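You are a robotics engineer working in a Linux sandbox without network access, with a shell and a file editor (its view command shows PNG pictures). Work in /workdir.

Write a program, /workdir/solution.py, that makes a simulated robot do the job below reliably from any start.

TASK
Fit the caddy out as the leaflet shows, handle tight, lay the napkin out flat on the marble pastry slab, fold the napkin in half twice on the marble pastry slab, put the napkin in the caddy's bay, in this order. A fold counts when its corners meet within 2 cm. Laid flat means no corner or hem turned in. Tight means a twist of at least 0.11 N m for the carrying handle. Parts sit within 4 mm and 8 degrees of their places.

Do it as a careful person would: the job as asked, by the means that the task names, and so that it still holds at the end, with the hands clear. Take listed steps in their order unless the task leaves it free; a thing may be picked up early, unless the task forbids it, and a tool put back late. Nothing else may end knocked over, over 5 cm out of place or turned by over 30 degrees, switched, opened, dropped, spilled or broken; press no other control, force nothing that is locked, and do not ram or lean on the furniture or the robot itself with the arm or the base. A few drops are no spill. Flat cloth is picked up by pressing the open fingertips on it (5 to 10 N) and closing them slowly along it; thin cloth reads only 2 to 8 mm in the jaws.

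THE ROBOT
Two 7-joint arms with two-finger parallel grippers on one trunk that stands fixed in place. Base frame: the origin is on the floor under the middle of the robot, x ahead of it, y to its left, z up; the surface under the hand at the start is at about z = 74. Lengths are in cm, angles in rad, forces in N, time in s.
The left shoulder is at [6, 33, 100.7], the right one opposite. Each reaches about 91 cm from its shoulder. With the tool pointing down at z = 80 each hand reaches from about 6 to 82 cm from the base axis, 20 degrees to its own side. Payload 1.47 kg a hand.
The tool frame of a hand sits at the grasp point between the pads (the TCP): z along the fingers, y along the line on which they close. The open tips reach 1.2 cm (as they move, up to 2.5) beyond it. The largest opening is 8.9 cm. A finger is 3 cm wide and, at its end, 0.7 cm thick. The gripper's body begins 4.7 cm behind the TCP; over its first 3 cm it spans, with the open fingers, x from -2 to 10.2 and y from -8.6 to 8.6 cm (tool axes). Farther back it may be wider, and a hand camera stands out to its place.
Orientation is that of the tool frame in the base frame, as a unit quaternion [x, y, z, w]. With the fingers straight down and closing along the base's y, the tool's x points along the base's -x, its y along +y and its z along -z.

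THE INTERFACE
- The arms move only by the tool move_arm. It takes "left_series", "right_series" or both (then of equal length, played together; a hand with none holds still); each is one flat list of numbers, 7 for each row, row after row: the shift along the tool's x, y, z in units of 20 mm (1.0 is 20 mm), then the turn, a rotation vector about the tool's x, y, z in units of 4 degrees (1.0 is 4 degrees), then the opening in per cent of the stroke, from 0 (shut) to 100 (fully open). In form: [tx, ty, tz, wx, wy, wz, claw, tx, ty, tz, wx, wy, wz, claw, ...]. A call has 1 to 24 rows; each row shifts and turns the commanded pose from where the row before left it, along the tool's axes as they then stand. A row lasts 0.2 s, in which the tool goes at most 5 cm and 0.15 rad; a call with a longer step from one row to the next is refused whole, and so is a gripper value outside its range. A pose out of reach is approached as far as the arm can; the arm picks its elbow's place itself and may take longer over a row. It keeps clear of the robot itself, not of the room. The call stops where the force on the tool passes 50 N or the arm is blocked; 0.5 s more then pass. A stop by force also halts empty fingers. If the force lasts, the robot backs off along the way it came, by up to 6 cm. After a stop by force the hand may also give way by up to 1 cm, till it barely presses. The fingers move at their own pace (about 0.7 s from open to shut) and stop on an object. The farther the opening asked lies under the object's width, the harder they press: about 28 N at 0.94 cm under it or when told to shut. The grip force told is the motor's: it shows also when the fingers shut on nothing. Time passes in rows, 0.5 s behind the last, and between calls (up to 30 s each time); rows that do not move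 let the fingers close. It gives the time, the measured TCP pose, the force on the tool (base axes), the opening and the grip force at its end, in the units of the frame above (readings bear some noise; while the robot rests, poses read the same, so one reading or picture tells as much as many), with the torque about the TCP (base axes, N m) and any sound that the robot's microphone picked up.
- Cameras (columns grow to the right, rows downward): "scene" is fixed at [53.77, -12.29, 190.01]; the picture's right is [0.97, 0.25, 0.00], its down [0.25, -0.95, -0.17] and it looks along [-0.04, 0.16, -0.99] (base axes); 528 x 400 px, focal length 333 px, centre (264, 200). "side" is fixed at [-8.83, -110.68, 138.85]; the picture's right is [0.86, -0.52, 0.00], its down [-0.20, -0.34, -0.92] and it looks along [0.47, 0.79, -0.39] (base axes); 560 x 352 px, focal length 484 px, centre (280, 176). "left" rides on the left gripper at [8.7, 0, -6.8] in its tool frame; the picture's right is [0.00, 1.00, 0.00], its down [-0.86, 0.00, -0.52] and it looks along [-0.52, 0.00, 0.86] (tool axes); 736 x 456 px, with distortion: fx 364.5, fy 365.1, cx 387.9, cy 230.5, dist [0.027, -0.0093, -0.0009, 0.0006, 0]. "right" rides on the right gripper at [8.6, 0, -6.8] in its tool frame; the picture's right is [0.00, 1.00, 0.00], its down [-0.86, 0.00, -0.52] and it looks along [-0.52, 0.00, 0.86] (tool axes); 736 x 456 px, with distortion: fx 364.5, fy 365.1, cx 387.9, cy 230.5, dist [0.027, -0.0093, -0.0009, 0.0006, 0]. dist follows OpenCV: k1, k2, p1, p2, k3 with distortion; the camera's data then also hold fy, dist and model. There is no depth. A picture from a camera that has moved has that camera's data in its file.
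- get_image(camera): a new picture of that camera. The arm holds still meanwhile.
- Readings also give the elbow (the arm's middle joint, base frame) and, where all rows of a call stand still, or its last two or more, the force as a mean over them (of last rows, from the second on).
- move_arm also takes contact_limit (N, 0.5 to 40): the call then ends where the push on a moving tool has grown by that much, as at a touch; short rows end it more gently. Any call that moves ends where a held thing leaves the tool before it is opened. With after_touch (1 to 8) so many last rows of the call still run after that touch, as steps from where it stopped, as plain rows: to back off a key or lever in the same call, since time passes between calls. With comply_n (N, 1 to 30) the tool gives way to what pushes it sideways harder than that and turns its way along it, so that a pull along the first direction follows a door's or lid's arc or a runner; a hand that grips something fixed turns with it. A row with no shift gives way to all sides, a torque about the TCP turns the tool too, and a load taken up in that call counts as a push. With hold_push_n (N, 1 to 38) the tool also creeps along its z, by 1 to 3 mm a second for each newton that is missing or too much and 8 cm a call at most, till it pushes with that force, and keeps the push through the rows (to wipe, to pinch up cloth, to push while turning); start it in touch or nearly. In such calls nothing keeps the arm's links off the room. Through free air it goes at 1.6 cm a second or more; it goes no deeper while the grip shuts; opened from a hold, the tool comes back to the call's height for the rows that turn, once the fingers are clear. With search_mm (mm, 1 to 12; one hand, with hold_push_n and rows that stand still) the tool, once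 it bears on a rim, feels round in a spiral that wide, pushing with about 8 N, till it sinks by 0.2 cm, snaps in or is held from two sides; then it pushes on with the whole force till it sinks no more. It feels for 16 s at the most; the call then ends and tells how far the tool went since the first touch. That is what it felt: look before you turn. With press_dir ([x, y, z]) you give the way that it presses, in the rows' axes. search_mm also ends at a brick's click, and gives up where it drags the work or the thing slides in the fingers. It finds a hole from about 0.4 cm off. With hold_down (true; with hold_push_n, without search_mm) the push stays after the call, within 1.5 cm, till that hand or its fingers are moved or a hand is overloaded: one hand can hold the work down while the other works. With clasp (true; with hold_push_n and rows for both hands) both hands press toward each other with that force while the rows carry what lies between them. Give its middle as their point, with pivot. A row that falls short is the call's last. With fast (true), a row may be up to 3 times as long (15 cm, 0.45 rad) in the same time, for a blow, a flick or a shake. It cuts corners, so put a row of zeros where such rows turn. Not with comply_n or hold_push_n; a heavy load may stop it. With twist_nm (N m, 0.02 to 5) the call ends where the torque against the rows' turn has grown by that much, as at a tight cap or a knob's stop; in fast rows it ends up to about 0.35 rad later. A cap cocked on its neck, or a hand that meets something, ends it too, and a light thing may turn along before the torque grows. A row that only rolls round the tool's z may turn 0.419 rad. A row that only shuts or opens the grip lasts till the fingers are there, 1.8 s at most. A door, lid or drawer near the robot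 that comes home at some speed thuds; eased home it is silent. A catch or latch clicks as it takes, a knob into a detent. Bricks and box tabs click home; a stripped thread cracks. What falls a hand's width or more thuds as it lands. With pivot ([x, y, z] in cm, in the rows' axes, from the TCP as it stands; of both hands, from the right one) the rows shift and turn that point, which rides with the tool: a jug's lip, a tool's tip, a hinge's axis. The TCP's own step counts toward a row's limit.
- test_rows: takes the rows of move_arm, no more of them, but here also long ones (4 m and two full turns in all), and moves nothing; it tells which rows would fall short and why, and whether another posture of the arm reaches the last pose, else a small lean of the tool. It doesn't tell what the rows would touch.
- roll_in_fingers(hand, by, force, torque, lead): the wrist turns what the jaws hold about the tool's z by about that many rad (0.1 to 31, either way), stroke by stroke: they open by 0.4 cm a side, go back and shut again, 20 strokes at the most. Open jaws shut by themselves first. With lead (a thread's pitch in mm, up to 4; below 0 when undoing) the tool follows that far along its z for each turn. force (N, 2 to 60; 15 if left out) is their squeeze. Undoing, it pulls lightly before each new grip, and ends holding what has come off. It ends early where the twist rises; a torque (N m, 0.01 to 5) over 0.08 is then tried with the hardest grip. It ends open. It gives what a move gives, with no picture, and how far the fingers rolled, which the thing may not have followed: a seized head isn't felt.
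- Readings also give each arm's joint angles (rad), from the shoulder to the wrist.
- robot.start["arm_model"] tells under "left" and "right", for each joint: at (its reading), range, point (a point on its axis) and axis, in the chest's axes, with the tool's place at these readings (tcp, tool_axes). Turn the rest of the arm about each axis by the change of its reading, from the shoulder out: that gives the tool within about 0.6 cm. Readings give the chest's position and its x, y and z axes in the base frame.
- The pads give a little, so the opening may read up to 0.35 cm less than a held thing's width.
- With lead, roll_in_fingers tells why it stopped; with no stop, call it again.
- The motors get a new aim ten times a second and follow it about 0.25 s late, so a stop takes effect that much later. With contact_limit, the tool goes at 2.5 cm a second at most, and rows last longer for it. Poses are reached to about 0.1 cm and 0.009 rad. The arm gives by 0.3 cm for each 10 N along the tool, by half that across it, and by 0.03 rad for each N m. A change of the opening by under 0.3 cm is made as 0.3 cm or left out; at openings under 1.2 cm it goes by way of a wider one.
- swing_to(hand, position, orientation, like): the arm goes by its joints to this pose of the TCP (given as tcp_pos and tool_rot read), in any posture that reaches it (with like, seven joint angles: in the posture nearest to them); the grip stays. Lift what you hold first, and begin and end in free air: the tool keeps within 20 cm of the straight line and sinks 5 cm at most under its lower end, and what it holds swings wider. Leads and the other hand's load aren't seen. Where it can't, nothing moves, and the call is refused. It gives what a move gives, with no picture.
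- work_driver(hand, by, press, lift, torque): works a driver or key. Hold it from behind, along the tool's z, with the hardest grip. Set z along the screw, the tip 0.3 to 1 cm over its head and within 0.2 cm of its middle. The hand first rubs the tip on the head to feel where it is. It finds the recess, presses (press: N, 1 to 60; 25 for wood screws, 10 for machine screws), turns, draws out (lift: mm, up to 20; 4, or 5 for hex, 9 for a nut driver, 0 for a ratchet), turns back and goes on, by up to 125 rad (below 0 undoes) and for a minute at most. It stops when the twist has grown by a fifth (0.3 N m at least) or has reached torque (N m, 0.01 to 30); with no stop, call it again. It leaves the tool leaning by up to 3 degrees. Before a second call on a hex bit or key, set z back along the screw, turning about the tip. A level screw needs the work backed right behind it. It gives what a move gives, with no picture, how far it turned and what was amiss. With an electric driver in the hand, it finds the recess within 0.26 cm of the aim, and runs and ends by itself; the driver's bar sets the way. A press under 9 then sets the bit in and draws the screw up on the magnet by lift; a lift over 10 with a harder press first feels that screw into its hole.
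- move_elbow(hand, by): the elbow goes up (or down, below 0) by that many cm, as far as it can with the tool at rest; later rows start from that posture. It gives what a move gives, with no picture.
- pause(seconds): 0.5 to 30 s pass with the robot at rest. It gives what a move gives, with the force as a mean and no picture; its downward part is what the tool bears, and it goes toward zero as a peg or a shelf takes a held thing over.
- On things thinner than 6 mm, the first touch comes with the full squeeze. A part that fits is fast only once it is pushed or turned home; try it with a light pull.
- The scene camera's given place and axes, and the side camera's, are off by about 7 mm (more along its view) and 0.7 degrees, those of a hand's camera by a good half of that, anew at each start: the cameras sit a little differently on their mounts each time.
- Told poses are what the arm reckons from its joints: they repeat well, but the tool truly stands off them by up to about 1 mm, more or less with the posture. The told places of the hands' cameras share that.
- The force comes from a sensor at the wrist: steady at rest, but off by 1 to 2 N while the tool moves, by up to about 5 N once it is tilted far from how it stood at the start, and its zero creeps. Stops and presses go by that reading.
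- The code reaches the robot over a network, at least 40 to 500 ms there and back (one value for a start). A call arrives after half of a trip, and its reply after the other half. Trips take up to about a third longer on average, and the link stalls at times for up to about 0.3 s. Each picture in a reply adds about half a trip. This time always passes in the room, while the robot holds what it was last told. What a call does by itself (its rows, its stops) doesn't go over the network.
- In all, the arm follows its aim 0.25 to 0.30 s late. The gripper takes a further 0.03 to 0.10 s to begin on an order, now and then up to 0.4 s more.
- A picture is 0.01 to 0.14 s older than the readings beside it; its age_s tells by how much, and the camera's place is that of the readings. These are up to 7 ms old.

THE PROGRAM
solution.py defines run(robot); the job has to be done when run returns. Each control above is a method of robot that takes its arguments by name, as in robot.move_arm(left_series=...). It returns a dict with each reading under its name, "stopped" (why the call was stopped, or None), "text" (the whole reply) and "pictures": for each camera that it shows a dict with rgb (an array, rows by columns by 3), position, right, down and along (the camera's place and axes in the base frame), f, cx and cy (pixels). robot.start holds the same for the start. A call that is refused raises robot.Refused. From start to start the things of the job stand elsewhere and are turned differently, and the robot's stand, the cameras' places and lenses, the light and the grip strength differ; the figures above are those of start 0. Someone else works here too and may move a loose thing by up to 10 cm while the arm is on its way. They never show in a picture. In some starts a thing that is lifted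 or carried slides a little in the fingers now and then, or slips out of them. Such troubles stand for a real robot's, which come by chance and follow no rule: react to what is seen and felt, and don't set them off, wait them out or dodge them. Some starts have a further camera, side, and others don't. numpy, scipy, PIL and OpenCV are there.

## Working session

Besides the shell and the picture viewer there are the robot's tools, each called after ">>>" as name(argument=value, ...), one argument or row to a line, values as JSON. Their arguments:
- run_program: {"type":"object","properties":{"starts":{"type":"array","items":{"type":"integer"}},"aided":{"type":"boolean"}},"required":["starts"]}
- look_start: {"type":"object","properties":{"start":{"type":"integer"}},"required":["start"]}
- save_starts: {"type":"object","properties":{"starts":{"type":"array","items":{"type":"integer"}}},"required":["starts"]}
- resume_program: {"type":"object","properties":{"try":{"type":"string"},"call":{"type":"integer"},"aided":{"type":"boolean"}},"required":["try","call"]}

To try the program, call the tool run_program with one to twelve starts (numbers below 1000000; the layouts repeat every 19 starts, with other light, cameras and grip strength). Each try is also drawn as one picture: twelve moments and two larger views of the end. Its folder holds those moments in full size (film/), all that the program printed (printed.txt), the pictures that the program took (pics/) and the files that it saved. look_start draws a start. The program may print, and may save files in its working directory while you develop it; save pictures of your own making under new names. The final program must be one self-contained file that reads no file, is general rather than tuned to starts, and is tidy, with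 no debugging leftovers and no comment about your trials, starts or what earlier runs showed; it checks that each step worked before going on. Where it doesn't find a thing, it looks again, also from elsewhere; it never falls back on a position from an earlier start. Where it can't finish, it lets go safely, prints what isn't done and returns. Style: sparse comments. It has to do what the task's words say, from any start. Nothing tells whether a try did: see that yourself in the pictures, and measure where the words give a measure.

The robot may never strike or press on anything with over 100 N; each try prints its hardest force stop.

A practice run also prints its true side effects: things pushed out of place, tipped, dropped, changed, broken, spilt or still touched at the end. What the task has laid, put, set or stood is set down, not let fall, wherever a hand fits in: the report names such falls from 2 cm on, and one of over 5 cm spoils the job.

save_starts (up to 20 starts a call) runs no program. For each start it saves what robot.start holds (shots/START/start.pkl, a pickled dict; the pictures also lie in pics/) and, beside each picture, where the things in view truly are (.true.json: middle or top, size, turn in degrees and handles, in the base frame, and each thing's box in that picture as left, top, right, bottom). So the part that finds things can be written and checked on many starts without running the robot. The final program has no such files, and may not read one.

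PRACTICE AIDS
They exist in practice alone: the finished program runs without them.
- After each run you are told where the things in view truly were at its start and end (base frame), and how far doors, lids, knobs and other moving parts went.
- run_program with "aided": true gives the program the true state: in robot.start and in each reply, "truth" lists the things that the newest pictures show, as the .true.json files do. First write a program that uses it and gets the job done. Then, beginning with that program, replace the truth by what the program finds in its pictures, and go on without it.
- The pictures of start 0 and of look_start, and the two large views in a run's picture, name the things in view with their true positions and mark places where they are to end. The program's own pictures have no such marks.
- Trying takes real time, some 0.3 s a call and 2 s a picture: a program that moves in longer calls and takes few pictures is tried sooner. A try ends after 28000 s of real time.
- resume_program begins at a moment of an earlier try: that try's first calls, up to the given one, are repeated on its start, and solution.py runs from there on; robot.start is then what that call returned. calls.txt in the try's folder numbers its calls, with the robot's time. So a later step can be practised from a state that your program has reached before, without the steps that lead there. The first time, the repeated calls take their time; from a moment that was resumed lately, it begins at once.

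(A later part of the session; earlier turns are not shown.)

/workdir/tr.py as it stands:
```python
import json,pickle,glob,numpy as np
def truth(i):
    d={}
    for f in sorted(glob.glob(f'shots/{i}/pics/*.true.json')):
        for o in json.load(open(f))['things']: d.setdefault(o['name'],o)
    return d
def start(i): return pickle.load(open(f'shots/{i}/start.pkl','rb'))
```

```bash
cd /workdir; cat src/room.py; cat src/dbg.py src/dbgc.py src/exp7.py src/res.py src/e1.py src/xl.py
```

```text
# ---------------------------------------------------------------- room for the hands

# The hand behind its fingers as spheres (x, y, z, radius) in the tool's axes.
BODY = np.array([(0, 0, -6.7, 2.0), (0, 3.3, -6.7, 2.0), (0, -3.3, -6.7, 2.0), (0, 6.5, -6.8, 2.2),
                 (0, -6.5, -6.8, 2.2), (4.2, 0, -7.0, 2.3), (8.0, 1.6, -7.1, 2.5), (8.0, -1.6, -7.1, 2.5),
                 (6, 0, -12, 3.0), (0, 0, -12, 4.4), (0, 0, -18, 5.2), (0, 0, -25, 5.5)])
FOREARM, UPPER_ARM, LINKS = 35.1, 29.8, np.linspace(0, 1, 5)
ARM_RADII = np.concatenate([BODY[:, 3], np.full(len(LINKS), 6.0)])
WRIST_RANGE = 2.85
AMPLE = 3.0


def finger_shape(width):
    y, tip = width / 2, tip_length(width)
    one = np.array([(x, y + 0.38, tip - 0.4, 0.42) for x in (-1.1, 0, 1.1)]
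                   + [(x, y + 0.6, tip - 1.7, 0.62) for x in (-0.9, 0.9)]
                   + [(x, y + 1.1, tip - 3.4, 1.1) for x in (-0.5, 0.5)] + [(0, y + 2.0, -3.4, 1.9)])
    return np.concatenate([one, one * (1, -1, 1, 1)])


SOLID_HAND = np.concatenate([finger_shape(width) for width in (STROKE, 6, 3, 0)])


class Room:
    """Boxes with rounded sides that the hands keep clear of, and ways between them."""

    def __init__(self, rig):
        self.rig, self.boxes = rig, {}

    def add(self, name, rect, top, radius=0.0):
        self.boxes[name] = rect, top, radius

    def distance(self, points, skip=()):
        nearest = np.full(points.shape[:-1], 99.0)
        for name, (rect, top, radius) in self.boxes.items():
            if name not in skip:
                beside = np.linalg.norm(np.maximum(abs(rect.local(points)) - rect.size / 2, 0), axis=-1)
                nearest = np.minimum(nearest, np.hypot(np.maximum(beside - radius, 0), np.maximum(points[..., 2] - top, 0)))
        return nearest

    def arm(self, hand, positions, axes):
        body = positions[:, None] + BODY[:, :3] @ axes.transpose(0, 2, 1)
        back = self.rig.shoulder[hand] - body[:, -1]
        wrist = body[:, -1] + 7.6 * unit(back - axes[..., 2] * (back * axes[..., 2]).sum(1, keepdims=True))
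        span = np.linalg.norm(self.rig.shoulder[hand] - wrist, axis=1, keepdims=True)
        way, along = (self.rig.shoulder[hand] - wrist) / span, (span ** 2 + FOREARM ** 2 - UPPER_ARM ** 2) / (2 * span)
        forearm = along * way + np.sqrt(np.maximum(FOREARM ** 2 - along ** 2, 0)) * unit(UP - way * way[:, 2:])
        return np.concatenate([body, wrist[:, None] + LINKS[:, None] * forearm[:, None]], 1)

    def margins(self, hand, positions, axes, front, skip=(), floor=None):
        """The least room left in each pose by the arm and by the spheres at its front."""
        arm, ahead = self.arm(hand, positions, axes), positions[:, None] + front[:, :3] @ axes.transpose(0, 2, 1)
        room = [4 * self.rig.slack(hand, positions, axes),
                (self.distance(np.concatenate([arm, ahead], 1), skip) - np.append(ARM_RADII, front[:, 3])).min(1),
                (arm[..., 2] - ARM_RADII).min(1) - max(self.rig.table, floor or 0)]
        if floor:
            room.append((ahead[..., 2] - front[:, 3]).min(1) - floor + 0.4)
        return np.min(room, axis=0)

    def travel(self, hand, goal, front, floor, skip=(), grip=None, wanted=2.0):
        """Takes a hand to a pose by the lowest way that leaves the wanted room."""
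        rig = self.rig
        start, ways = rig.pose(hand), []
        lowest = min((p + front[:, :3] @ axes.T)[:, 2].min() - p[2] for p, axes in (start, goal)) - front[:, 3].min()
        pose_at = rig.leg(hand, start, goal, rig.wrist(hand), 1)[1]
        aside = at(across(unit((goal[0] - start[0])[:2])), 0)
        options = lattice((0, 1.5, 3, 5, 8, 12, 17, 26), (0, -6, 6, -12, 12), (0.5, 1, 0))
        for lift, detour, turned in sorted(options, key=lambda option: abs(option) @ (1, 0.15, 0)):
            first, last = (rig.in_reach(hand, at(p, max(p[2], floor + 0.7 - lowest + lift)), axes) for p, axes in (start, goal))
            middle = rig.in_reach(hand, (first[0] + last[0]) / 2 + detour * aside, pose_at(turned)[1])
            way = [first, (*middle, grip), last, goal]
            trace = rig.trace([{hand: stop} for stop in way], 1.5)[hand]
            positions, axes = (np.array(column) for column in list(zip(*trace))[:2])
            level = np.linalg.norm(positions[:, None, :2] - [start[0][:2], goal[0][:2]], axis=-1).min(1) > 1.0
            level |= np.array([min(norm(r - start[1]), norm(r - goal[1])) > 0.2 for r in axes])
            margin = self.margins(hand, positions, axes, front, skip)[level].min(initial=AMPLE)
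            ways.append((margin - 0.002 * len(ways), way))
            if margin > wanted:
                break
        rig.go(hand, *max(ways, key=lambda way: way[0])[1])

    def reach(self, hand, goal, grip=None):
        self.travel(hand, goal, SOLID_HAND, self.rig.table + 9, grip=grip)

    def park(self, hand):
        """Takes a hand out of the way, after the other one if that blocks it."""
        rig, other = self.rig, HANDS[hand == "left"]
        if norm(rig.pose(hand)[0] - rig.parked(hand)[0]) < 1:
            return
        for mover in (hand, other, hand):
            with suppress(Halted):
                self.reach(mover, rig.parked(mover), 100)
                if mover == hand:
                    return
        self.unwind(hand)

    def unwind(self, hand):
        """Parks a hand by the arm's joints, in the posture that the arm began with."""
        rig, (position, axes) = self.rig, self.rig.parked(hand)
        with suppress(Halted):
            rig.go(hand, rig.above(hand, 34))
        rig.call("swing_to", hand=hand, position=position.tolist(), like=rig.home[hand],
                 orientation=Rotation.from_matrix(axes).as_quat().tolist())

    def view(self, hand, spot, height, offset):
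        try:
            self.reach(hand, self.rig.over(hand, spot, height, offset), 100)
        except Halted:
            self.park(hand)
            self.reach(hand, self.rig.over(hand, spot, height, offset), 100)
        return self.rig.look(hand)

    def postures(self, grips, leans, front, stiffness):
        """For hands given as (fingertips, heading, wrist) the best of their (lean, toward): score and axes."""
        options = []
        for hand, (tips, heading, wrist) in grips.items():
            choices = np.array(leans(hand, tips, heading))
            axes = tool(heading, choices[:, 0], choices[:, 1])
            positions = tips - TIP * axes[..., 2]
            margin = np.minimum(self.margins(hand, positions, axes, front), min(AMPLE, 10 * (WRIST_RANGE - abs(wrist))))
            options.append((margin, choices[:, 0] ** 2 - choices[:, 0].min() ** 2, axes, self.arm(hand, positions, axes)))
        score, cost = options[0][:2]
        if len(options) == 2:
            (margin0, cost0, _, arm0), (margin1, cost1, _, arm1) = options
            apart = np.linalg.norm(arm0[:, None, :, None] - arm1[None, :, None], axis=-1)
            apart = (apart - ARM_RADII[:, None] - ARM_RADII).min((2, 3))
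            score, cost = np.minimum(np.minimum.outer(margin0, margin1), apart - 1.0), np.add.outer(cost0, cost1)
        score = np.minimum(score, score / (1 + stiffness * cost))
        best = np.unravel_index(np.argmax(score - 2 * cost), score.shape)
        return float(score[best]), {hand: option[2][i] for hand, option, i in zip(grips, options, best)}


def calibrate(rig, hand, spot):
    """Finds how a camera sits on its mount, with bare marble behind the fingers."""
    for heading in rig.outward(hand, spot) + np.array([0.0, 0.5]):
        views = []
        for height in (21, 14):
            position = at(spot + 0.25 * height * ray(heading), rig.table + height)
            rig.go(hand, (*rig.in_reach(hand, position, tool(heading, 0.4)), 100))
            views.append(rig.look(hand))
        rig.mount[hand] = fit_mount(views)
        if rig.mount[hand] is not None:
            return


def survey(rig, room):
    """Finds the slab, the leaflet and the table's height, and calibrates the cameras on the way."""
    for shift in ((0, 0), (10, 0), (0, 12), (0, -12)):
        spots = {hand: rig.shoulder[hand][:2] * (1, 0.75) + (43, 0) + shift for hand in HANDS}
        rig.move([{hand: rig.above(hand, 34, 100) for hand in HANDS},
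                  {hand: rig.over(hand, spots[hand], 52, (-10, 0)) for hand in HANDS}])
        views = [rig.look(camera) for camera in ("left", "right", "scene")]
        slab, bare = find_slab(views, rig.table)
        if slab:
            break
    else:
        raise Failed("the marble slab was not found")
    rig.move([{hand: rig.over(hand, spots[hand] * (1, 0.6) + (27, 10), 44, (-36, spots[hand][1] / 2)) for hand in HANDS}])
    views += [rig.look(hand) for hand in HANDS]
    rig.move([{hand: rig.parked(hand) for hand in HANDS}])
    for hand in HANDS:
        calibrate(rig, hand, bare)
        if hand == "right":
            rig.go(hand, (at(bare, rig.table + 5), tool(rig.outward(hand, bare))))
            if rig.go(hand, (at(bare, rig.table - 1), None), step=0.4, contact_limit=2):
                rig.call("pause", seconds=0.5)
                rig.table = rig.pose(hand)[0][2] - tip_length(rig.width(hand)) + 0.03 * rig.force(hand)[2]
        rig.go(hand, rig.above(hand, 16), rig.parked(hand))
    for view in views:
        view.correct(np.zeros(6) if rig.mount.get(view.hand) is None else rig.mount[view.hand])
    slab = refine_slab([view for view in views if view.hand], slab, rig.table)
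    for view in views:
        white = marble_white(view, slab, rig.table)
        view.white = rig.white.setdefault(view.hand or "scene", np.array([215.0, 205, 190]) if white is None else white)
    leaflet = find_leaflet(views, slab, rig.table)
    log(rig, 'survey', slab.centre, slab.angle, rig.table, 'leaf', leaflet and (leaflet.centre, np.degrees(leaflet.angle)), find_leaflet.info, rig.mount, rig.white)
    if leaflet is None:
        raise Failed("the leaflet was not found")
    for level in range(1, 5):
        room.add(f"leaflet {level}", Rect(leaflet.centre, leaflet.angle, (LEAFLET[0] * (1.25 - level / 4), LEAFLET[1])),
                 rig.table + LEAFLET_HEIGHT * level / 4, 0.3)
    return slab, views
import pickle, time, traceback
T0 = time.time(); LOG = open('log.txt', 'w')
def fmt(x):
    if isinstance(x, (np.ndarray, float, np.floating)): return np.round(x, 2).tolist()
    if isinstance(x, (tuple, list)): return [fmt(y) for y in x]
    if isinstance(x, dict): return {k: fmt(y) for k, y in x.items() if k not in ('box', 'size', 'name')}
    return x
def log(rig, *a):
    print('[%.0f/%.0f]' % (rig.state['time_s'], time.time() - T0), *[fmt(x) for x in a], file=LOG, flush=True)
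TRUTH = {}
NPIC = [0]
def err(name, place):
    o = TRUTH.get({'handle': 'carrying handle', 'lid': 'mustard pot lid'}.get(name, name))
    return o and (place.along(SHAPES[name].height / 2) - o['centre'], o['tilt'])
def picture(self, camera):
    reply = self.robot.get_image(camera=camera)
    picture = reply["pictures"][camera]
    for o in reply.get('truth') or []: TRUTH[o['name']] = o
    args = (camera, self.pose(camera), self.width(camera)) if camera in HANDS else ()
    NPIC[0] += 1
    pic = dict(picture); pic['rgb'] = cv2.imencode('.png', np.asarray(pic['rgb']))[1]
    pickle.dump(dict(picture=pic, args=args, mount=self.mount.get(camera), white=self.white.get(camera), table=self.table, truth=reply.get('truth'), time=self.state['time_s']), open('view_%03d_%s.pkl' % (NPIC[0], camera), 'wb'))
    return picture
Rig.picture = picture
_call = Rig.call
def call(self, name, **kw):
    try: return _call(self, name, **kw)
    finally:
        for line in self.state['text'].split('\n'):
            if 'out of reach' in line or 'sound' in line or 'clear of' in line or ('stop' in line and 'as was asked' not in line and 'so far' not in line): log(self, '  !', line[:200])
Rig.call = call
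_look = Napkin.look
def look(self):
    TRUTH.pop('napkin', None)
    cloth = _look(self); n = TRUTH.get('napkin')
    extra = ()
    if n:
        q = np.array(n['own_corners']); d = sorted(norm(a - b) for a, b in itertools.combinations(q, 2))
        extra = 'open', n['lies_open'], 'top', n.get('top_z'), 'gaps', np.round(d, 1), 'z', np.round(q[:, 2] - 74, 1)
        if self.spines:
            w = self.spines[-1]; extra += 'local', np.round(Rect(q.mean(0), bearing(w)).local(q), 1)
    log(self.rig, 'LOOK', NPIC[0], *extra, 'area', cloth.area / SIDE ** 2, 'size', cloth.shape.size, 'edges', [e.length for e in cloth.edges], 'dents', np.round([d[0] for d in cloth.dents], 1), 'cut', len(cloth.cut), 'hems', [(round(h.length), sum(h.corner)) for h in cloth.hems])
    return cloth
Napkin.look = look
def log_plan(self, plan, options, t):
    if not plan: return log(self.rig, 'NO PLAN', [(round(w), h.kind) for w, h in options])
    hold, path, st = plan
    log(self.rig, 'LAY', hold.kind, hold.frame.centre, round(np.degrees(hold.frame.angle)), 2 * hold.points[0, 1], 'sense', hold.sense, list(st[0]), 'to', path[-1][0].centre - self.slab.centre, round(np.degrees(wrap(path[-1][0].angle + np.pi * (hold.sense < 0)))),
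        'lean', [norm(split(r)[0]) for _, r in st[0].values()], [norm(split(r)[0]) for _, r in st[-1].values()], 'best', max((round(w), h.kind) for w, h in options), 'tag', hold.tag, 'cpu', time.process_time() - t, 'tests', TESTS[:]); TESTS.clear()
TESTS = []
_possible = Rig.possible
def possible(self, stations):
    ok = _possible(self, stations); TESTS.append(ok and 1 or LAST[0]); return ok
Rig.possible = possible
LAST = ['']
def spy(robot):
    inner = robot.test_rows
    def test_rows(**k):
        try: r = inner(**k)
        except robot.Refused as e:
            print('test refused', e, file=LOG, flush=True); raise
        LAST[0] = r['text'].replace(' hand would fall short:', '').replace('the arm would meet', '')[:50]; return r
    robot.test_rows = test_rows
def setup(robot):
    rig = Rig(robot); room = Room(rig)
    for o in robot.start.get('truth', []): TRUTH[o['name']] = o
    slab, views = survey(rig, room)
    fitter = Fitter(rig, room, slab, views)
    for name, shape in SHAPES.items():
        fitter.seated.add(name); fitter.note(name, fitter.seat(name))
        o = TRUTH.get({'handle': 'carrying handle', 'lid': 'mustard pot lid'}.get(name, name))
        if o: room.add('loose ' + name, Rect(o['centre'], 0), o['centre'][2] + shape.height / 2, shape.radius)
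    return rig, room, slab, fitter

def run(robot):
    try:
        try: spy(robot)
        except Exception: pass
        rig, room, slab, fitter = setup(robot)
        Napkin(rig, room, slab, fitter.caddy).do()
    except Exception:
        print(traceback.format_exc(), file=LOG, flush=True)
STATE = {'mount': {'right': [0.2564309644541883, -0.06558710085740241, 0.3661531568534772, -0.007938833684099096, -0.003221157110301029, -0.0038185978762039293]}, 'white': {'right': [190.60174560546875, 175.87261962890625, 157.5568389892578]}, 'table': 74.04192222222223, 'truth': {'table caddy': {'centre': [49.7, 17.4, 75.9], 'yaw': -173.0}, 'salt shaker': {'centre': [47.1, 45.4, 78.3], 'yaw': 26.0}, 'pepper shaker': {'centre': [29.7, 27.0, 78.3], 'yaw': -6.0}, 'toothpick holder': {'centre': [54.3, 36.6, 78.1], 'yaw': -55.0}, 'mustard pot': {'centre': [40.3, 42.1, 77.1], 'yaw': 21.0}, 'mustard pot lid': {'centre': [48.0, 36.5, 76.3], 'yaw': -90.0}, 'carrying handle': {'centre': [54.0, 42.7, 81.1], 'yaw': -90.0}, 'napkin': {'centre': [46.3, -20.3, 74.1]}, 'marble pastry slab': {'top': [49.5, -19.5, 74.0], 'yaw': 90.0}, "caddy's bay": {'top': [49.4, 20.3, 75.6], 'yaw': -173.0}, 'small maple board': {'centre': [43.5, 25.5, 74.5], 'yaw': -90.0}, 'handle block': {'centre': [54.0, 42.7, 75.8], 'yaw': -90.0}, 'caddy leaflet': {'centre': [80.42, 13.99, 87.3], 'yaw': -89.29}}, 'start': {'chest position': [0.01, 0.0, 100.7], 'arm_model': {'left': {'at': [1.25332, -0.7182, -0.69516, 2.14484, -0.4379, 1.5879, -2.45777], 'range': [[-3.05433, 3.05433], [-2.02458, 2.05949], [-3.05433, 3.05433], [-0.05236, 3.15905], [-3.05433, 3.05433], [-1.65806, 3.10669], [-3.05433, 3.05433]], 'point': [[6.0, 33.0, 0.0], [6.0, 33.0, 0.0], [-0.02, 51.32, 22.06], [4.12, 49.48, 24.71], [32.62, 30.41, 32.27], [32.62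, 30.41, 32.27], [38.51, 25.63, 22.56]], 'axis': [[0.0, 0.0, -1.0], [0.95, 0.3122, 0.0], [0.2055, -0.6252, -0.753], [0.5789, 0.698, -0.4215], [-0.7742, 0.6328, -0.0155], [0.6328, 0.7743, 0.0028], [-0.0006, -0.0031, 1.0]], 'slides': [False, False, False, False, False, False, False], 'tcp': [38.52, 25.68, 7.58], 'tool_axes': [[-1.0, 0.0014, -0.0006], [0.0014, 1.0, 0.0031], [0.0006, 0.0031, -1.0]]}, 'right': {'at': [0.88837, -0.31189, -0.22585, 2.04081, -0.07173, 1.40324, -2.46091], 'range': [[-3.05433, 3.05433], [-2.02458, 2.05949], [-3.05433, 3.05433], [-0.05236, 3.15905], [-3.05433, 3.05433], [-1.65806, 3.10669], [-3.05433, 3.05433]], 'point': [[6.0, -33.0, 0.0], [6.0, -33.0, 0.0], [0.33, -39.98, 27.89], [4.32, -36.94, 29.46], [31.81, -15.19, 31.45], [31.81, -15.19, 31.45], [37.73, -10.38, 21.76]], 'axis': [[0.0, 0.0, 1.0], [-0.7761, 0.6306, 0.0], [-0.1935, -0.2381, 0.9518], [-0.622, 0.78, 0.0687], [0.7641, 0.6238, -0.1645], [-0.6326, 0.7745, -0.0019], [0.0029, -0.0001, -1.0]], 'slides': [False, False, False, False, False, False, False], 'tcp': [37.77, -10.38, 6.78], 'tool_axes': [[-1.0, -0.0042, -0.0029], [-0.0042, 1.0, -0.0001], [0.0029, -0.0001, -1.0]]}}}}
def setup(robot):
    for k, v in STATE['start'].items(): robot.start.setdefault(k, v)
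    rig = Rig(robot); room = Room(rig); T = STATE['truth']
    rig.mount = {k: np.array(v) for k, v in STATE['mount'].items()}; rig.white = {k: np.array(v) for k, v in STATE['white'].items()}; rig.table = STATE['table']
    slab = Rect(T['marble pastry slab']['top'], 0, SLAB); L = T['caddy leaflet']; c = T['table caddy']
    for level in range(1, 5): room.add(f"leaflet {level}", Rect(L['centre'], np.radians(L['yaw'] + 90), (LEAFLET[0] * (1.25 - level / 4), LEAFLET[1])), 74 + LEAFLET_HEIGHT * level / 4, 0.3)
    f = Fitter.__new__(Fitter); f.rig, f.room, f.slab, f.hand, f.places, f.seated, f.top = rig, room, slab, 'left', {}, set(SHAPES), rig.table + CADDY_TOP
    f.note_caddy(Rect(c['centre'], np.radians(c['yaw']), CADDY))
    for name, shape in SHAPES.items():
        o = T.get({'handle': 'carrying handle', 'lid': 'mustard pot lid'}.get(name, name))
        if o: room.add('loose ' + name, Rect(o['centre'], 0), o['centre'][2] + shape.height / 2, shape.radius)
    return rig, room, slab, f
def main(rig, nap):
    global MOVES
    MOVES = 5
    inner = nap.let_go
    def let_go(way):
        hs = [h for h in HANDS if rig.grip[h] < 5]
        rig.picture(hs[-1]); inner(way); snap(rig, 'released', hs[-1:])
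    nap.let_go = let_go
    nap.do()
def snap(rig, tag, cams=('right',)):
    for c in cams: rig.picture(c)
    n = TRUTH['napkin']; q = np.array(n['own_corners'])
    log(rig, tag, NPIC[0], [rig.width(h) for h in HANDS], 'top', n['top_z'], 'sides', np.round([norm(a[:2] - b[:2]) for a, b in zip(q, np.roll(q, -1, 0))], 1), 'diag', np.round([norm(q[0, :2] - q[2, :2]), norm(q[1, :2] - q[3, :2])], 1), 'z', np.round(q[:, 2] - 74, 1))
    return q
def begin(robot):
    rig, room, slab, fitter = setup(robot)
    nap = Napkin(rig, room, slab, fitter.caddy); nap.centre = slab.centre
    return rig, nap
def run(robot):
    try: main(*begin(robot))
    except Exception: print(traceback.format_exc(), file=LOG, flush=True)
def grip(rig, hand, xy, close, z=None):
    heading = bearing(close) + np.pi / 2
    if abs(wrap(heading - rig.outward(hand, xy))) > np.pi / 2: heading += np.pi
    r = tool(heading); return at(xy, rig.table if z is None else z) - TIP * r[:, 2], r
def peek(nap, xy, tag, hand='right'):
    out = ray(nap.rig.outward(hand, xy))
    pose = nap.rig.in_reach(hand, at(xy - 3 * out, 74 + 12), tool(bearing(out), 0.1))
    nap.room.reach(hand, pose, 100)
    nap.rig.call('pause', seconds=0.5); return snap(nap.rig, tag, (hand,))
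def nip(nap, xy, close, lift=5, wait=4, o=45, way=(0, 0), hand='right'):
    rig = nap.rig; st = {hand: grip(rig, hand, xy, close)}
    nap.pinch(Hold('', xy, close, 0, opening=o), st); w = rig.width(hand)
    nap.glide([{hand: (st[hand][0] + lift * UP, st[hand][1])}], 3); rig.call('pause', seconds=wait)
    log(rig, 'nip', w, rig.width(hand))
    nap.glide([{hand: (st[hand][0] + 2 * UP, st[hand][1])}], 3); nap.let_go(np.array(way, float))
def iron(nap, xy, close, o=80, force=5, hand='right'):
    rig = nap.rig; st = {hand: grip(rig, hand, xy, close)}
    nap.hover(st, 3)
    rig.move([{hand: (st[hand][0] - 0.1 * UP, st[hand][1])}], step=1.0, contact_limit=4)
    for grips in ([3] * 3, [*np.linspace(3, o, 14), o, o, o]):
        with suppress(Slipped): rig.play({hand: [[0] * 6 + [g] for g in grips]}, hold_push_n=force)
    log(rig, 'iron', rig.force(hand), rig.pose(hand)[0])
    rig.go(hand, (st[hand][0] + 5 * UP, None))
def stroke(nap, xy, out, o=95, force=5, tilt=0.01, hand='right', shots=False):
    rig = nap.rig; p, r = grip(rig, hand, xy, out); r = turn(tilt * at(across(out), 0) * -1) @ r; p = at(xy, rig.table) - TIP * r[:, 2]
    nap.hover({hand: (p + UP, r)}, 0)
    rig.move([{hand: (p - 0.1 * UP, r)}], step=1.0, contact_limit=3)
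    grips = np.linspace(0, o, 17); w = grips / 100 * STROKE; sign = np.sign(r[:2, 1] @ out)
    rows = [[0, sign * (b - a) / 4, (tip_length(a) - tip_length(b)) / 2, 0, 0, 0, g] for a, b, g in zip(w, w[1:], grips[1:])]
    with suppress(Slipped): rig.play({hand: [[0] * 7] * 2}, hold_push_n=force)
    for part in ([rows[:5], rows[5:9], rows[9:]] if shots else [rows]):
        with suppress(Slipped): rig.play({hand: part}, hold_push_n=force)
        log(rig, 'stroke', rig.force(hand), rig.state[hand + '_wrist_torque'], (r[:, 1] * sign)[2])
        if shots: snap(rig, 'mid', (hand,))
    rig.go(hand, (rig.pose(hand)[0] + 5 * UP, None))
def square(rig, angle):
    q = snap(rig, 'square')[:, :2]
    e = q - np.roll(q, 1, 0); a = np.angle(((e @ [1, 1j]) ** 4).sum()) / 4
    a += np.pi / 2 * round(wrap(angle - a) / (np.pi / 2)); f = Rect(q.mean(0), a); f.size = 2 * abs(f.local(q)).mean(0); return f
def overview(nap, tag):
    nap.room.park('left'); out = ray(nap.rig.outward('right', nap.centre))
    nap.room.view('right', nap.centre + 4 * out, 45, -4 * out); NPIC[0] -= 1; return snap(nap.rig, tag)
def wrench(rig, hand):
    return np.array([rig.force(hand), rig.state[hand + '_wrist_torque']], float)
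def share(rig, hand, out, rest):
    force, torque = wrench(rig, hand) - rest
    torque = 100 * torque - np.cross(TIP * rig.pose(hand)[1][:, 2], force)
    return torque @ np.cross(at(out, 0), UP) / (max(force[2], 2) * (rig.width(hand) / 2 + 0.35)), force[2], -rig.pose(hand)[1][2, 1] * np.sign(rig.pose(hand)[1][:2, 1] @ out)
def tilt_row(rig, hand, out, angle, grip, shift=0.0, sink=0.0):
    sign = np.sign(rig.pose(hand)[1][:2, 1] @ out)
    return [0, sign * (shift + TIP * angle) / 2, sink / 2, sign * np.degrees(angle) / 4, 0, 0, grip]
def sweep_rows(rig, hand, out, grips, thick, drag):
    w = np.array(grips) / 100 * STROKE; tilt = np.minimum(thick / (w + 0.7), 0.9 * thick ** 0.75)
    return [tilt_row(rig, hand, out, t1 - t0, g, (1 - drag) * (b - a) / 2, tip_length(a) - tip_length(b)) for a, b, t0, t1, g in zip(w, w[1:], tilt, tilt[1:], grips[1:])]
def nip2(nap, hand, edge, out, bite, drag, thick=0.11, gap=0.9, shots=(1.3,)):
    rig = nap.rig; w0 = bite + gap; o = 100 * w0 / STROKE
    mid = edge + (w0 / 2 - bite) * out
    p, r = grip(rig, hand, mid, out); r = turn(thick / (w0 + 0.7) * at(across(out), 0)) @ r; p = at(mid, rig.table) - tip_length(w0) * r[:, 2]
    nap.room.reach(hand, (p + 2 * UP, r), o) if norm(rig.pose(hand)[0] - p) > 14 or norm(rig.pose(hand)[1] - r) > 0.3 else rig.go(hand, (p + 3 * UP, r, o))
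    rig.go(hand, (p + 0.1 * UP, r), step=1.0)
    rig.play({hand: [[0] * 6 + [o]] * 4}, hold_push_n=7)
    t0 = share(rig, hand, out, np.zeros((2, 3)))[2]
    ws = [w0, *shots, 0]
    for a, b in zip(ws, ws[1:]):
        grips = list(100 / STROKE * np.linspace(a, b, math.ceil((a - b) / 0.4) + 1)) + [100 / STROKE * b] * (1 + (b == 0))
        with suppress(Slipped): rig.play({hand: sweep_rows(rig, hand, out, grips, thick, drag)}, hold_push_n=7)
        if b: rig.picture(hand)
    w1 = rig.width(hand); p1, r1 = rig.pose(hand)
    nap.glide([{hand: (p1 + 2 * UP, r1)}], 2); rig.picture(hand)
    log(rig, 'nip2', NPIC[0], 'bite', bite, 'drag', drag, 'tilt %.3f' % t0, w1, rig.width(hand))
    nap.let_go(out * 0.5)
```

```bash
cd /workdir; grep -n "def scoop" -A48 src/cloth_do_044.py; grep -n "class Hold" -A25 src/cloth_do_044.py; grep -n "def fold" -A22 src/cloth_do_044.py
```

```text
280:    def scoop(self, hold, station):
281-        """Pins the cloth with the inner finger while the outer one sweeps the edge up against it."""
282-        rig, floor = self.rig, self.floor(hold.frame.centre)
283-
284-        def pose(hand, grip, height):
285-            position, axes = station[hand]
286-            width = max(grip / 100 * STROKE, 0.3)
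287-            out = axes[:, 1] * np.sign(axes[:2, 1] @ ray(hold.frame.angle))
288-            heel = tip_length(width) * axes[2, 2] + (width / 2 + 0.7) * out[2] - FINGER * abs(axes[2, 0])
289-            return at(position + (TIP - tip_length(width)) * axes[:, 2] + width / 2 * out, floor + height - heel), axes
290-
291-        self.hover({hand: pose(hand, hold.opening, 0) for hand in station}, hold.opening)
292-        sink, forces = 0.27 if hold.tilt < 0.3 else 0.1, []
293-        for height in (0.4, -sink):
294-            rig.move([{hand: pose(hand, hold.opening, height) for hand in station} | {"rows": 2}])
295-            rig.call("pause", seconds=0.5)
296-            forces.append({hand: rig.force(hand)[2] for hand in station})
297-        grips, rows = [*np.linspace(hold.opening, 0, 11)[1:], 0, 0], {}
298-        for hand, (_, axes) in station.items():
299-            height = np.clip(0.03 * (forces[1][hand] - forces[0][hand]) - sink, -0.21, 0.21) - sink
300-            positions = [pose(hand, hold.opening, -sink)[0]] + [pose(hand, grip, height)[0] for grip in grips]
301-            rows[hand] = [[*(shift @ axes / 2), 0, 0, 0, grip] for shift, grip in zip(np.diff(positions, axis=0), grips)]
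302-        with suppress(Slipped):
303-            rig.play(rows)
304-        log(rig, 'scoop', [forces[1][h] - forces[0][h] for h in station], [rig.force(h)[2] - forces[0][h] for h in station])
305-
306-    def holding(self, hold, hands):
307-        log(self.rig, 'widths', [self.rig.width(h) for h in hands])
308-        return all(self.rig.width(hand) > hold.thinnest for hand in hands)
309-
310-    def glide(self, stations, step):
311-        """Moves on through the stations, also after a slip."""
312-        try:
313-            self.rig.move(stations, step)
314-        except Slipped:
315-            gaps = [sum(norm(pose[0] - self.rig.pose(hand)[0]) for hand, pose in station.items()) for station in stations]
316-            self.glide(stations[int(np.argmin(gaps)):], step)
317-
318-    def let_go(self, way):
319-        """Opens the fingers a little above the surface and draws them off, so that the edge falls flat."""
320-        rig = self.rig
321-        station = {hand: rig.pose(hand) for hand in HANDS if rig.grip[hand] < 5}
322-        station = {hand: (at(position, max(position[2], self.floor(position) + TIP + 2)), axes)
323-                   for hand, (position, axes) in station.items()}
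324-        if station:
325-            self.glide([station], 2)
326-            with suppress(Slipped):
327-                rig.move([{hand: (None, None, LOOSE) for hand in station} | {"rows": 3}])
328-            rig.move([self.leaving(station, way, 3, 4, LOOSE)], step=2)
9:class Hold:
10-    """A way to take the napkin by an edge, with one hand or with two that stand `span` apart.
11-
12-    Its frame lies between the shut fingertips, with x outward over the edge. The cloth is then drawn along x
13-    (sense 1) or against it (sense -1, which turns it over). With a tilt the outer finger scoops the edge up.
14-    """
15-
16-    def __init__(self, kind, edge, out, depth, span=0.0, sense=1, tilt=0.0, opening=PINCH, layers=1):
17-        self.kind, self.frame = kind, Rect(edge - depth * out, bearing(out))
18-        self.points = np.array([(0, span / 2), (0, -span / 2)] if span else [(0, 0)], float)
19-        self.depth, self.sense, self.tilt, self.opening = depth, sense, tilt, opening
20-        self.thinnest = 0.06 if layers == 1 else 0.28
21-
22-    def spreading(self, outline, needs):
23-        """Notes the outline that the lay should give, and the pairs of places that the next step will need."""
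24-        self.outline = np.multiply(outline, (self.sense, 1.0))
25-        self.needs = [np.multiply(pairs, (self.sense, 1.0)) for pairs in needs]
26-        self.hang = abs(self.outline[:, 0]).max()
27-        return self
28-
29-
30-def sheet(aside=0.0):
31-    return Rect((FRONT - SIDE / 2, aside), 0, (SIDE, SIDE)).corners()
32-
33-
34-def by_tip(place, out, depth, sense):
385:    def fold(self, cloth):
386-        options = []
387-        for edge in edges_of(cloth.shape):
388-            hold = Hold("fold", edge.ends.mean(0), -edge.inward, 2.4, edge.length - 5.4, -1, 0.03, 35)
389-            options.append((3 * edge.inward @ -ray(self.slab.angle), hold))
390-        return self.attempt(options, lambda hold: [(0, self.arc(hold, self.length(cloth, hold) - 4.7))])
391-
392-    @staticmethod
393-    def length(cloth, hold):
394-        return cloth.shape.size[np.argmax(abs(cloth.shape.axes @ ray(hold.frame.angle)))]
395-
396:    def fold_again(self, cloth):
397-        options = []
398-        for edge in sorted(edges_of(cloth.shape), key=lambda edge: edge.length)[:2]:
399-            prospect = self.choose([(0, self.by_spine(cloth.shape.centre, -edge.inward))], self.into_bay, False)[0]
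400-            place = edge.ends.mean(0) + 0.8 * (0, 1, -1)[self.idle % 3] * edge.way
401-            options.append((max(prospect, -10), Hold("fold", place, -edge.inward, 3.3, 0, -1, 0.03, layers=2)))
402-        return self.attempt(options, lambda hold: [(0, self.arc(hold, self.length(cloth, hold) - 7.6))])
403-
404-    @staticmethod
405-    def by_spine(middle, out):
406-        return Hold("stow", middle, out, 1.6, tilt=0.55, opening=38, layers=2)
407-
408-    def stow(self, cloth):
409-        edge = min(edges_of(cloth.shape), key=lambda edge: edge.inward @ self.spine)
410-        return self.attempt([(0, self.by_spine(edge.ends.mean(0), -edge.inward))], self.into_bay)
411-
412-    def shows(self, stage, cloth):
413-        """Whether the napkin lies as it should at a stage."""
414-        place, margin = (self.bay, -0.3) if stage == STOWED else (self.slab, 0.3)
415-        if len(cloth.cut) or place.margin(cloth.outline).min() < margin:
416-            return False
417-        if stage == FLAT:
418-            return cloth.sides.min() > SIDE - 1.6 and max(cloth.flaws) < 1.3
```

```bash
cd /workdir; cat runs/056_start57/log.txt | cut -c1-420; cat sm.py; cat c11.py
```

```text
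[494/6] LOOK 1 open 0.98 top 75.4 gaps [32.0, 32.6, 32.6, 33.0, 45.2, 46.9] z [0.1, 0.1, 0.1, 1.2] area 0.99 size [32.95, 32.56] edges [32.99, 32.33, 32.92, 32.73] dents [0.8, 0.6, 0.6, 0.7, 0.4, 0.2, 0.1, 0.6, 0.4, 0.3, 0.4, 0.6] cut 0 hems [[33, 2.0], [33, 1.5], [33, 2.0], [29, 1.0], [33, 1.5]]
[494/6] STAGE 0 0 []
[494/7] LAY fold [60.45, -20.08] 0 26.59 sense -1 ['left', 'right'] to [-14.47, -0.04] 180 lean [0.01, 0.01] [0.0, 0.0] best [3, 'fold'] tag [3.7, 3.4, True, 0.0] cpu 0.08 tests [1]
[510/35] widths [0.2, 0.16]
[512/43] widths [0.2, 0.16]
[516/60] widths [0.2, 0.16]
[520/72] released 3 [2.2, 2.16] top 77.1 sides [4.4, 33.0, 5.5, 32.3] diag [32.8, 33.3] z [2.6, 0.1, 0.1, 1.1]
[520/73] LAY stroke [39.13, -19.57] 180 26.59 sense 1 ['right', 'left'] to [-10.37, -0.07] 180 lean [0.02, 0.01] [0.02, 0.01] best [0, 'stroke'] tag [7.8, 8.1, True, -0.01] cpu 0.05 tests [1]
[554/135] LOOK 4 open 0.51 top 75.7 gaps [0.8, 2.3, 32.1, 32.2, 33.5, 33.6] z [0.7, 0.1, 0.1, 0.8] local [[-1.0, -15.7], [0.7, -17.1], [0.0, 16.5], [0.3, 16.4]] area 0.5 size [32.84, 16.34] edges [33.81, 16.24, 31.97, 16.48] dents [0.2, 16.6, 16.7, 0.4, 0.2, 0.5, 0.1, 16.7, 16.6, 0.4, 0.9, 0.7] cut 0 hems [[32, 2.0], [16, 2.0], [17, 2.0], [34, 2.0]]
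[554/135] STAGE 1 0 1.03
[554/136] LAY fold [38.01, -30.95] -96 0.0 sense -1 ['right'] to [-10.93, 10.46] 91 lean [0.03] [0.0] best [7, 'fold'] tag [5.0, 5.8, True, 0.03] cpu 0.02 tests [1]
[565/168] widths [0.28]
[569/188] released 6 [8.88, 2.2] top 76.2 sides [2.9, 33.1, 0.3, 32.8] diag [32.9, 33.0] z [0.1, 0.1, 0.1, 0.8]
[569/188] LAY stroke [38.16, -29.45] -96 0.0 sense 1 ['right'] to [-11.34, -9.95] -96 lean [0.01] [0.01] best [0, 'stroke'] tag [6.5, 6.8, True, -0.01] cpu 0.01 tests [1]
[588/225] LOOK 8 open 0.5 top 76.1 gaps [0.8, 4.2, 32.9, 32.9, 33.0, 33.0] z [0.1, 0.1, 0.1, 0.8] local [[-1.6, -16.5], [2.6, -16.4], [-0.7, 16.5], [-0.3, 16.4]] area 0.5 size [32.77, 16.26] edges [33.24, 16.24, 32.45, 16.3] dents [0.5, 16.7, 16.7, 0.4, 0.3, 0.3, 0.0, 16.7, 16.7, 0.5, 0.3, 0.1] cut 0 hems [[33, 2.0], [16, 2.0], [16, 2.0], [33, 2.0]]
[588/225] STAGE 1 1 0.55
[588/227] LAY fold [37.85, -31.8] -92 0.0 sense -1 ['right'] to [-10.62, 9.53] 91 lean [0.03] [0.0] best [4, 'fold'] tag [5.0, 5.8, True, 0.03] cpu 0.03 tests [1, 1]
[599/253] widths [1.12]
[601/259] widths [1.12]
[604/276] widths [1.12]
[609/291] released 10 [8.88, 2.24] top 78.1 sides [7.8, 16.3, 0.3, 8.8] diag [8.9, 16.1] z [0.4, 0.7, 0.1, 0.7]
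[609/292] LAY stroke [38.92, -11.77] 91 0.0 sense 1 ['left'] to [-10.58, 7.73] 91 lean [0.02] [0.02] best [0, 'stroke'] tag [7.8, 8.1, True, -0.01] cpu 0.02 tests [1]
[629/339] LAY stroke [36.31, -9.54] 135 0.0 sense 1 ['left'] to [-13.19, 9.96] 135 lean [0.02] [0.02] best [0, 'stroke'] tag [8.0, 8.0, True, -0.01] cpu 0.02 tests [1]
[651/391] LOOK 11 open 0.27 top 77.8 gaps [0.4, 1.0, 1.4, 16.5, 16.7, 17.1] z [0.1, 1.1, 0.1, 0.1] local [[-4.5, -0.4], [12.1, 3.1], [-3.7, -1.5], [-3.9, -1.2]] area 0.27 size [18.17, 15.87] edges [16.8, 15.47, 19.22, 16.77] dents [0.7, 16.6, 17.2, 0.0, 15.5, 14.4, 0.6, 17.2, 16.6, 1.1, 14.4, 15.5] cut 0 hems [[19, 0.5], [16, 1.5], [4, 0.5], [17, 1.0]]
[651/391] STAGE 2 0 2.92
[651/401] LAY tip [45.72, -5.54] 41 0.0 sense 1 ['right'] to [-19.1, 28.13] 105 lean [0.01] [0.0] best [0, 'tip'] tag [4.0, 4.0, False, 0.01] cpu 4.98 tests [1, 1, 1]
[669/435] widths [0.2]
[671/449] widths [0.16]
[681/486] widths [0.16]
[686/500] released 13 [8.88, 2.24] top 78.0 sides [6.1, 20.0, 6.3, 15.9] diag [14.1, 22.0] z [1.0, 0.2, -0.7, 0.1]
[690/505] LOOK 14 open 0.33 top 78.0 gaps [6.2, 6.3, 14.2, 16.0, 20.0, 22.0] z [1.0, 0.2, -0.7, 0.1] area 0.32 size [12.38, 29.68] edges [12.51, 32.54, 13.64, 25.32] dents [2.0, 5.7, 2.4, 2.7, 20.2, 19.7, 0.4, 2.4, 5.7, 0.4, 19.7, 20.2] cut 0 hems [[10, 0.0]]
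[690/505] STAGE 0 0 []
[690/510] LAY tip [43.19, -17.67] -35 0.0 sense -1 ['right'] to [-19.1, 28.13] 105 lean [0.01] [0.0] best [1, 'tip'] tag [4.0, 4.0, False, 0.01] cpu 2.98 tests [1, 1]
[705/534] widths [0.32]
[706/541] widths [0.28]
[715/574] widths [0.28]
[720/588] released 16 [8.88, 2.2] top 78.8 sides [9.8, 26.1, 17.3, 16.1] diag [25.1, 23.5] z [1.4, 4.8, 0.8, 0.1]
Traceback (most recent call last):
  File "solution.py", line 2241, in run
    try: main(*begin(robot))
         ~~~~^^^^^^^^^^^^^^^
  File "solution.py", line 2324, in main
    nap.do()
    ~~~~~~^^
  File "solution.py", line 2142, in do
    raise Failed("the napkin is not " + ("laid flat and folded", "folded a second time", "in the bay")[len(self.spines)])
<run_path>.Failed: the napkin is not laid flat and folded

import sys,glob,re
run=sys.argv[1]
for d in sorted(glob.glob(f'runs/{run}_start*'),key=lambda d:int(d.split('start')[1])):
    if len(sys.argv)>2 and d.split('start')[1] not in sys.argv[2:]: continue
    print('==',d)
    cur=''
    for l in open(d+'/log.txt'):
        m=re.match(r'\[(\d+)/(\d+)\] (.*)',l)
        if not m: continue
        t=m.group(3)
        if t.startswith('LOOK'):
            n=t.split()[1]; op=re.search(r'open (\S+)',t).group(1); sz=re.search(r'size \[(.*?)\]',t).group(1); sd=re.search(r'side (\S+)',t).group(1); fl=re.search(r'flaws \[(.*?)\]',t).group(1)
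            sz=sorted(float(x) for x in sz.split(','))
            cur+=f' => #{n} {op} {sz[0]:.1f}x{sz[1]:.1f} s{float(sd):.1f} f{max(float(x) for x in fl.split(",")):.1f}'
        elif t.startswith('STAGE'):
            print(cur,'S'+t.split()[1]); cur=''
        elif t.startswith('LAY'):
            cur+=t.split()[1]+('+' if 'sense 1' in t else '-')
        elif t.startswith('widths'):
            cur+=' '+'/'.join('%d'%round(100*float(x)) for x in t[8:-1].split(','))
        elif t.startswith('HALT'): cur+=' HALT'
        elif t.startswith('NO'): cur+=' NOPLAN '
    print(cur)
# c11.py RUN COLS start[:a-b|:i,j] ...
from lv import *
import re,glob
from tr import truth
ns=lib('core','survey','cloth_see'); globals().update(ns)
run=sys.argv[1]; N=int(sys.argv[2]); ims=[];lab=[]
TRU=os.environ.get('TRU')
for a in sys.argv[3:]:
    s,_,sel=a.partition(':'); s=int(s)
    want=None
    if sel:
        want=set()
        for q in sel.split(','):
            lo,_,hi=q.partition('-'); want|=set(range(int(lo),int(hi or lo)+1))
    d=f'runs/{run}_start{s}'
    txt=open(d+'/log.txt').read(); parts=txt.split('LOOK ')[1:]; slab=Rect(truth(s%19)['marble pastry slab']['top'],0,SLAB)
    for p in parts:
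        k=int(p.split()[0])
        if want and k not in want: continue
        m=re.search(r'LAY (\w+) \[(\S+), (\S+)\] (\S+) (\S+) sense (\S+)',p); o=re.search(r'open (\S+)',p)
        vs=[load(glob.glob(f'{d}/view_{k:03d}_*.pkl')[0],ns)]
        if (f:=glob.glob(f'{d}/view_{k-1:03d}_*.pkl')) and vs[0].time-(w:=load(f[0],ns)).time<8: vs.insert(0,w)
        v=vs[-1]; c=Cloth(vs,v.truth['napkin']['centre'] if v.truth and 'napkin' in v.truth else slab.centre,74.2,slab)
        if m:
            fr=Rect((float(m[2]),float(m[3])),np.radians(float(m[4])))
            for q in fr.world([(0,float(m[5])/2),(0,-float(m[5])/2)]): cv2.circle(c.rgb,tuple(int(round(t)) for t in c.grid.cell(q)[::-1]),9,(0,255,255),2)
        W=1800//N; ims.append(cv2.resize(draw_cloth(c,v,crop=int(os.environ.get('CROP',23)),tips=False),(W,W),interpolation=cv2.INTER_AREA)); lab.append(f"{s}#{k} {o and o[1]} {m[1]+m[6] if m else ''}")
mont(ims,N,'/tmp/a.png',lab)
```

```bash
cd /workdir; cat lv.py tr.py mont.py vm.py vj.py; ls shots | tr '\n' ' '; ls shots/0 shots/0/pics; sed -n 1,165p src/survey.py | grep -n "def \|^[A-Z]"
```

```text
import os,sys,pickle,glob,cv2,numpy as np
sys.path.insert(0,'/workdir/src')
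from mont import mont
def load(f,ns,mount=None):
    d=pickle.load(open(f,'rb')); p=d['picture']; p['rgb']=cv2.imdecode(p['rgb'],1)
    m=d['mount'] if mount is None else mount; v=ns['View'](p,*d['args'],mount=m[:6] if d['args'] and m is not None else None,white=d.get('white')); v.truth={o['name']:o for o in d['truth'] or []}; v.time=d['time']; v.file=f; v.table=d['table']
    return v
def lib(*names):
    ns={}
    for n in names: exec(compile(open(f'/workdir/src/{n}.py').read(),n,'exec'),ns)
    return ns
def top(im): return np.ascontiguousarray(im[::-1,::-1,::-1] if im.ndim==3 else im[::-1,::-1])
def draw_cloth(c,v=None,crop=26,tips=True):
    im=c.rgb.copy(); im[~c.seen]//=2; g=c.grid
    P=lambda xy:tuple(int(round(t)) for t in g.cell(xy)[::-1])
    for p in c.outline: im[P(p)[1],P(p)[0]]=(255,255,0)
    for ce,a in c.checks: cv2.circle(im,P(ce),3,(255,255,255),-1)
    for h in c.hems: cv2.line(im,P(h.ends[0]),P(h.ends[1]),(255,0,255),2); cv2.circle(im,P(h.ends[0]),5,(0,0,255),[1,2,-1][int(2*h.corner[0])]); cv2.circle(im,P(h.ends[1]),5,(0,0,255),[1,2,-1][int(2*h.corner[1])])
    if v is not None and 'napkin' in v.truth:
        for q in v.truth['napkin']['own_corners']: cv2.circle(im,P(q),3,(255,0,0),-1)
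    x,y=P(c.centre); n=int(crop/g.step); im=cv2.copyMakeBorder(im,n,n,n,n,0)[y:y+2*n,x:x+2*n]
    im=top(im)
    if tips:
        for sc,p,o in c.tips()[:3]:
            q=P(p); q=(n-(q[0]-x),n-(q[1]-y)); cv2.putText(im,'%.1f'%sc,q,0,0.5,(255,0,0),2); cv2.circle(im,q,2,(255,0,0),-1)
    return im
import json,pickle,glob,numpy as np
def truth(i):
    d={}
    for f in sorted(glob.glob(f'shots/{i}/pics/*.true.json')):
        for o in json.load(open(f))['things']: d.setdefault(o['name'],o)
    return d
def start(i): return pickle.load(open(f'shots/{i}/start.pkl','rb'))
import sys,cv2,numpy as np
def mont(ims,cols,out,labels=None,scale=1):
    h=max(i.shape[0] for i in ims); w=max(i.shape[1] for i in ims)
    rows=(len(ims)+cols-1)//cols
    M=np.zeros((rows*h,cols*w,3),np.uint8)
    for k,i in enumerate(ims):
        if i.ndim==2: i=cv2.cvtColor(i,cv2.COLOR_GRAY2BGR)
        r,c=divmod(k,cols); M[r*h:r*h+i.shape[0],c*w:c*w+i.shape[1]]=i
        if labels: cv2.putText(M,str(labels[k]),(c*w+4,r*h+18),0,0.6,(0,255,255),2)
    if scale!=1: M=cv2.resize(M,None,fx=scale,fy=scale,interpolation=cv2.INTER_AREA if scale<1 else cv2.INTER_CUBIC)
    cv2.imwrite(out,M)
if __name__=='__main__':
    out=sys.argv[1]; cols=int(sys.argv[2]); sc=float(sys.argv[3]); fs=sys.argv[4:]
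    mont([cv2.imread(f) for f in fs],cols,out,[f.split('/')[-1][:-4] if len(fs)>1 else '' for f in fs],sc)
"""python vm.py RUN cols scale [ids] : montage of a run's pictures"""
import sys; from lv import *
ns=lib('core'); d=glob.glob('runs/%s*'%sys.argv[1])[0]; ims=[];L=[]
for f in sorted(glob.glob(d+'/view*')):
    n=int(f.split('view_')[1][:3])
    if len(sys.argv)>4 and str(n) not in sys.argv[4:]: continue
    v=load(f,ns); ims.append(v.rgb[:,:,::-1].copy()); L.append(f.split('view_')[1][:-4])
mont(ims,int(sys.argv[2]),'/tmp/a.png',L,float(sys.argv[3]))
"""python vj.py RUN[_startN] cols ids... : crops round the fingertips"""
import sys; from lv import *
ns=lib('core'); d=glob.glob('runs/%s*'%sys.argv[1])[0]; ims=[];L=[]
for n in map(int,sys.argv[3:]):
    v=load(glob.glob(d+'/view_%03d_*'%n)[0],ns); ims.append(v.rgb[150:400,248:528,::-1].copy()); L.append(str(n))
mont(ims,int(sys.argv[2]),'/tmp/a.png',L,float(os.environ.get('S',0.8)))
0 1 10 11 12 13 14 15 16 17 18 2 3 4 5 6 7 8 9 shots/0:
pics
start.pkl

shots/0/pics:
000_left.json
000_left.png
000_left.true.json
000_right.json
000_right.png
000_right.true.json
000_scene.json
000_scene.png
000_scene.true.json
000_side.json
000_side.png
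000_side.true.json
3:SLAB = (47.0, 45.0)
4:LEAFLET, LEAFLET_HEIGHT = (19.3, 42.0), 26.5
7:def greenness(rgb):
12:def fit_rectangle(grid, inside, size, rim):
16:    def best_at(angle):
30:def fit_outline(views, rect, z, edges, spread, reaches=(6, 3.5, 2.5)):
32:    def moved(shift):
35:    def curves(view, shift):
44:def lines(*ends, pitch=1.0):
50:def find_slab(views, z):
70:def refine_slab(views, slab, z):
76:def marble_white(view, slab, z):
83:def find_leaflet(views, slab, z):
87:    def on_face(spots):
100:    def best_of(angles, centres):
121:FINGER_EDGES = [((0.9, 4.471, 1.191), (-1.0, 4.471, 1.185), 24), ((-1.543, 4.471, 0.6), (-1.559, 4.471, -1.8), 24),
123:MOUNT_SPREAD = np.array([0.25, 0.25, 0.7, 0.0045, 0.0045, 0.0045])
126:def fit_mount(views):
133:    def outline(mount):
156:        def misfit(x):
```

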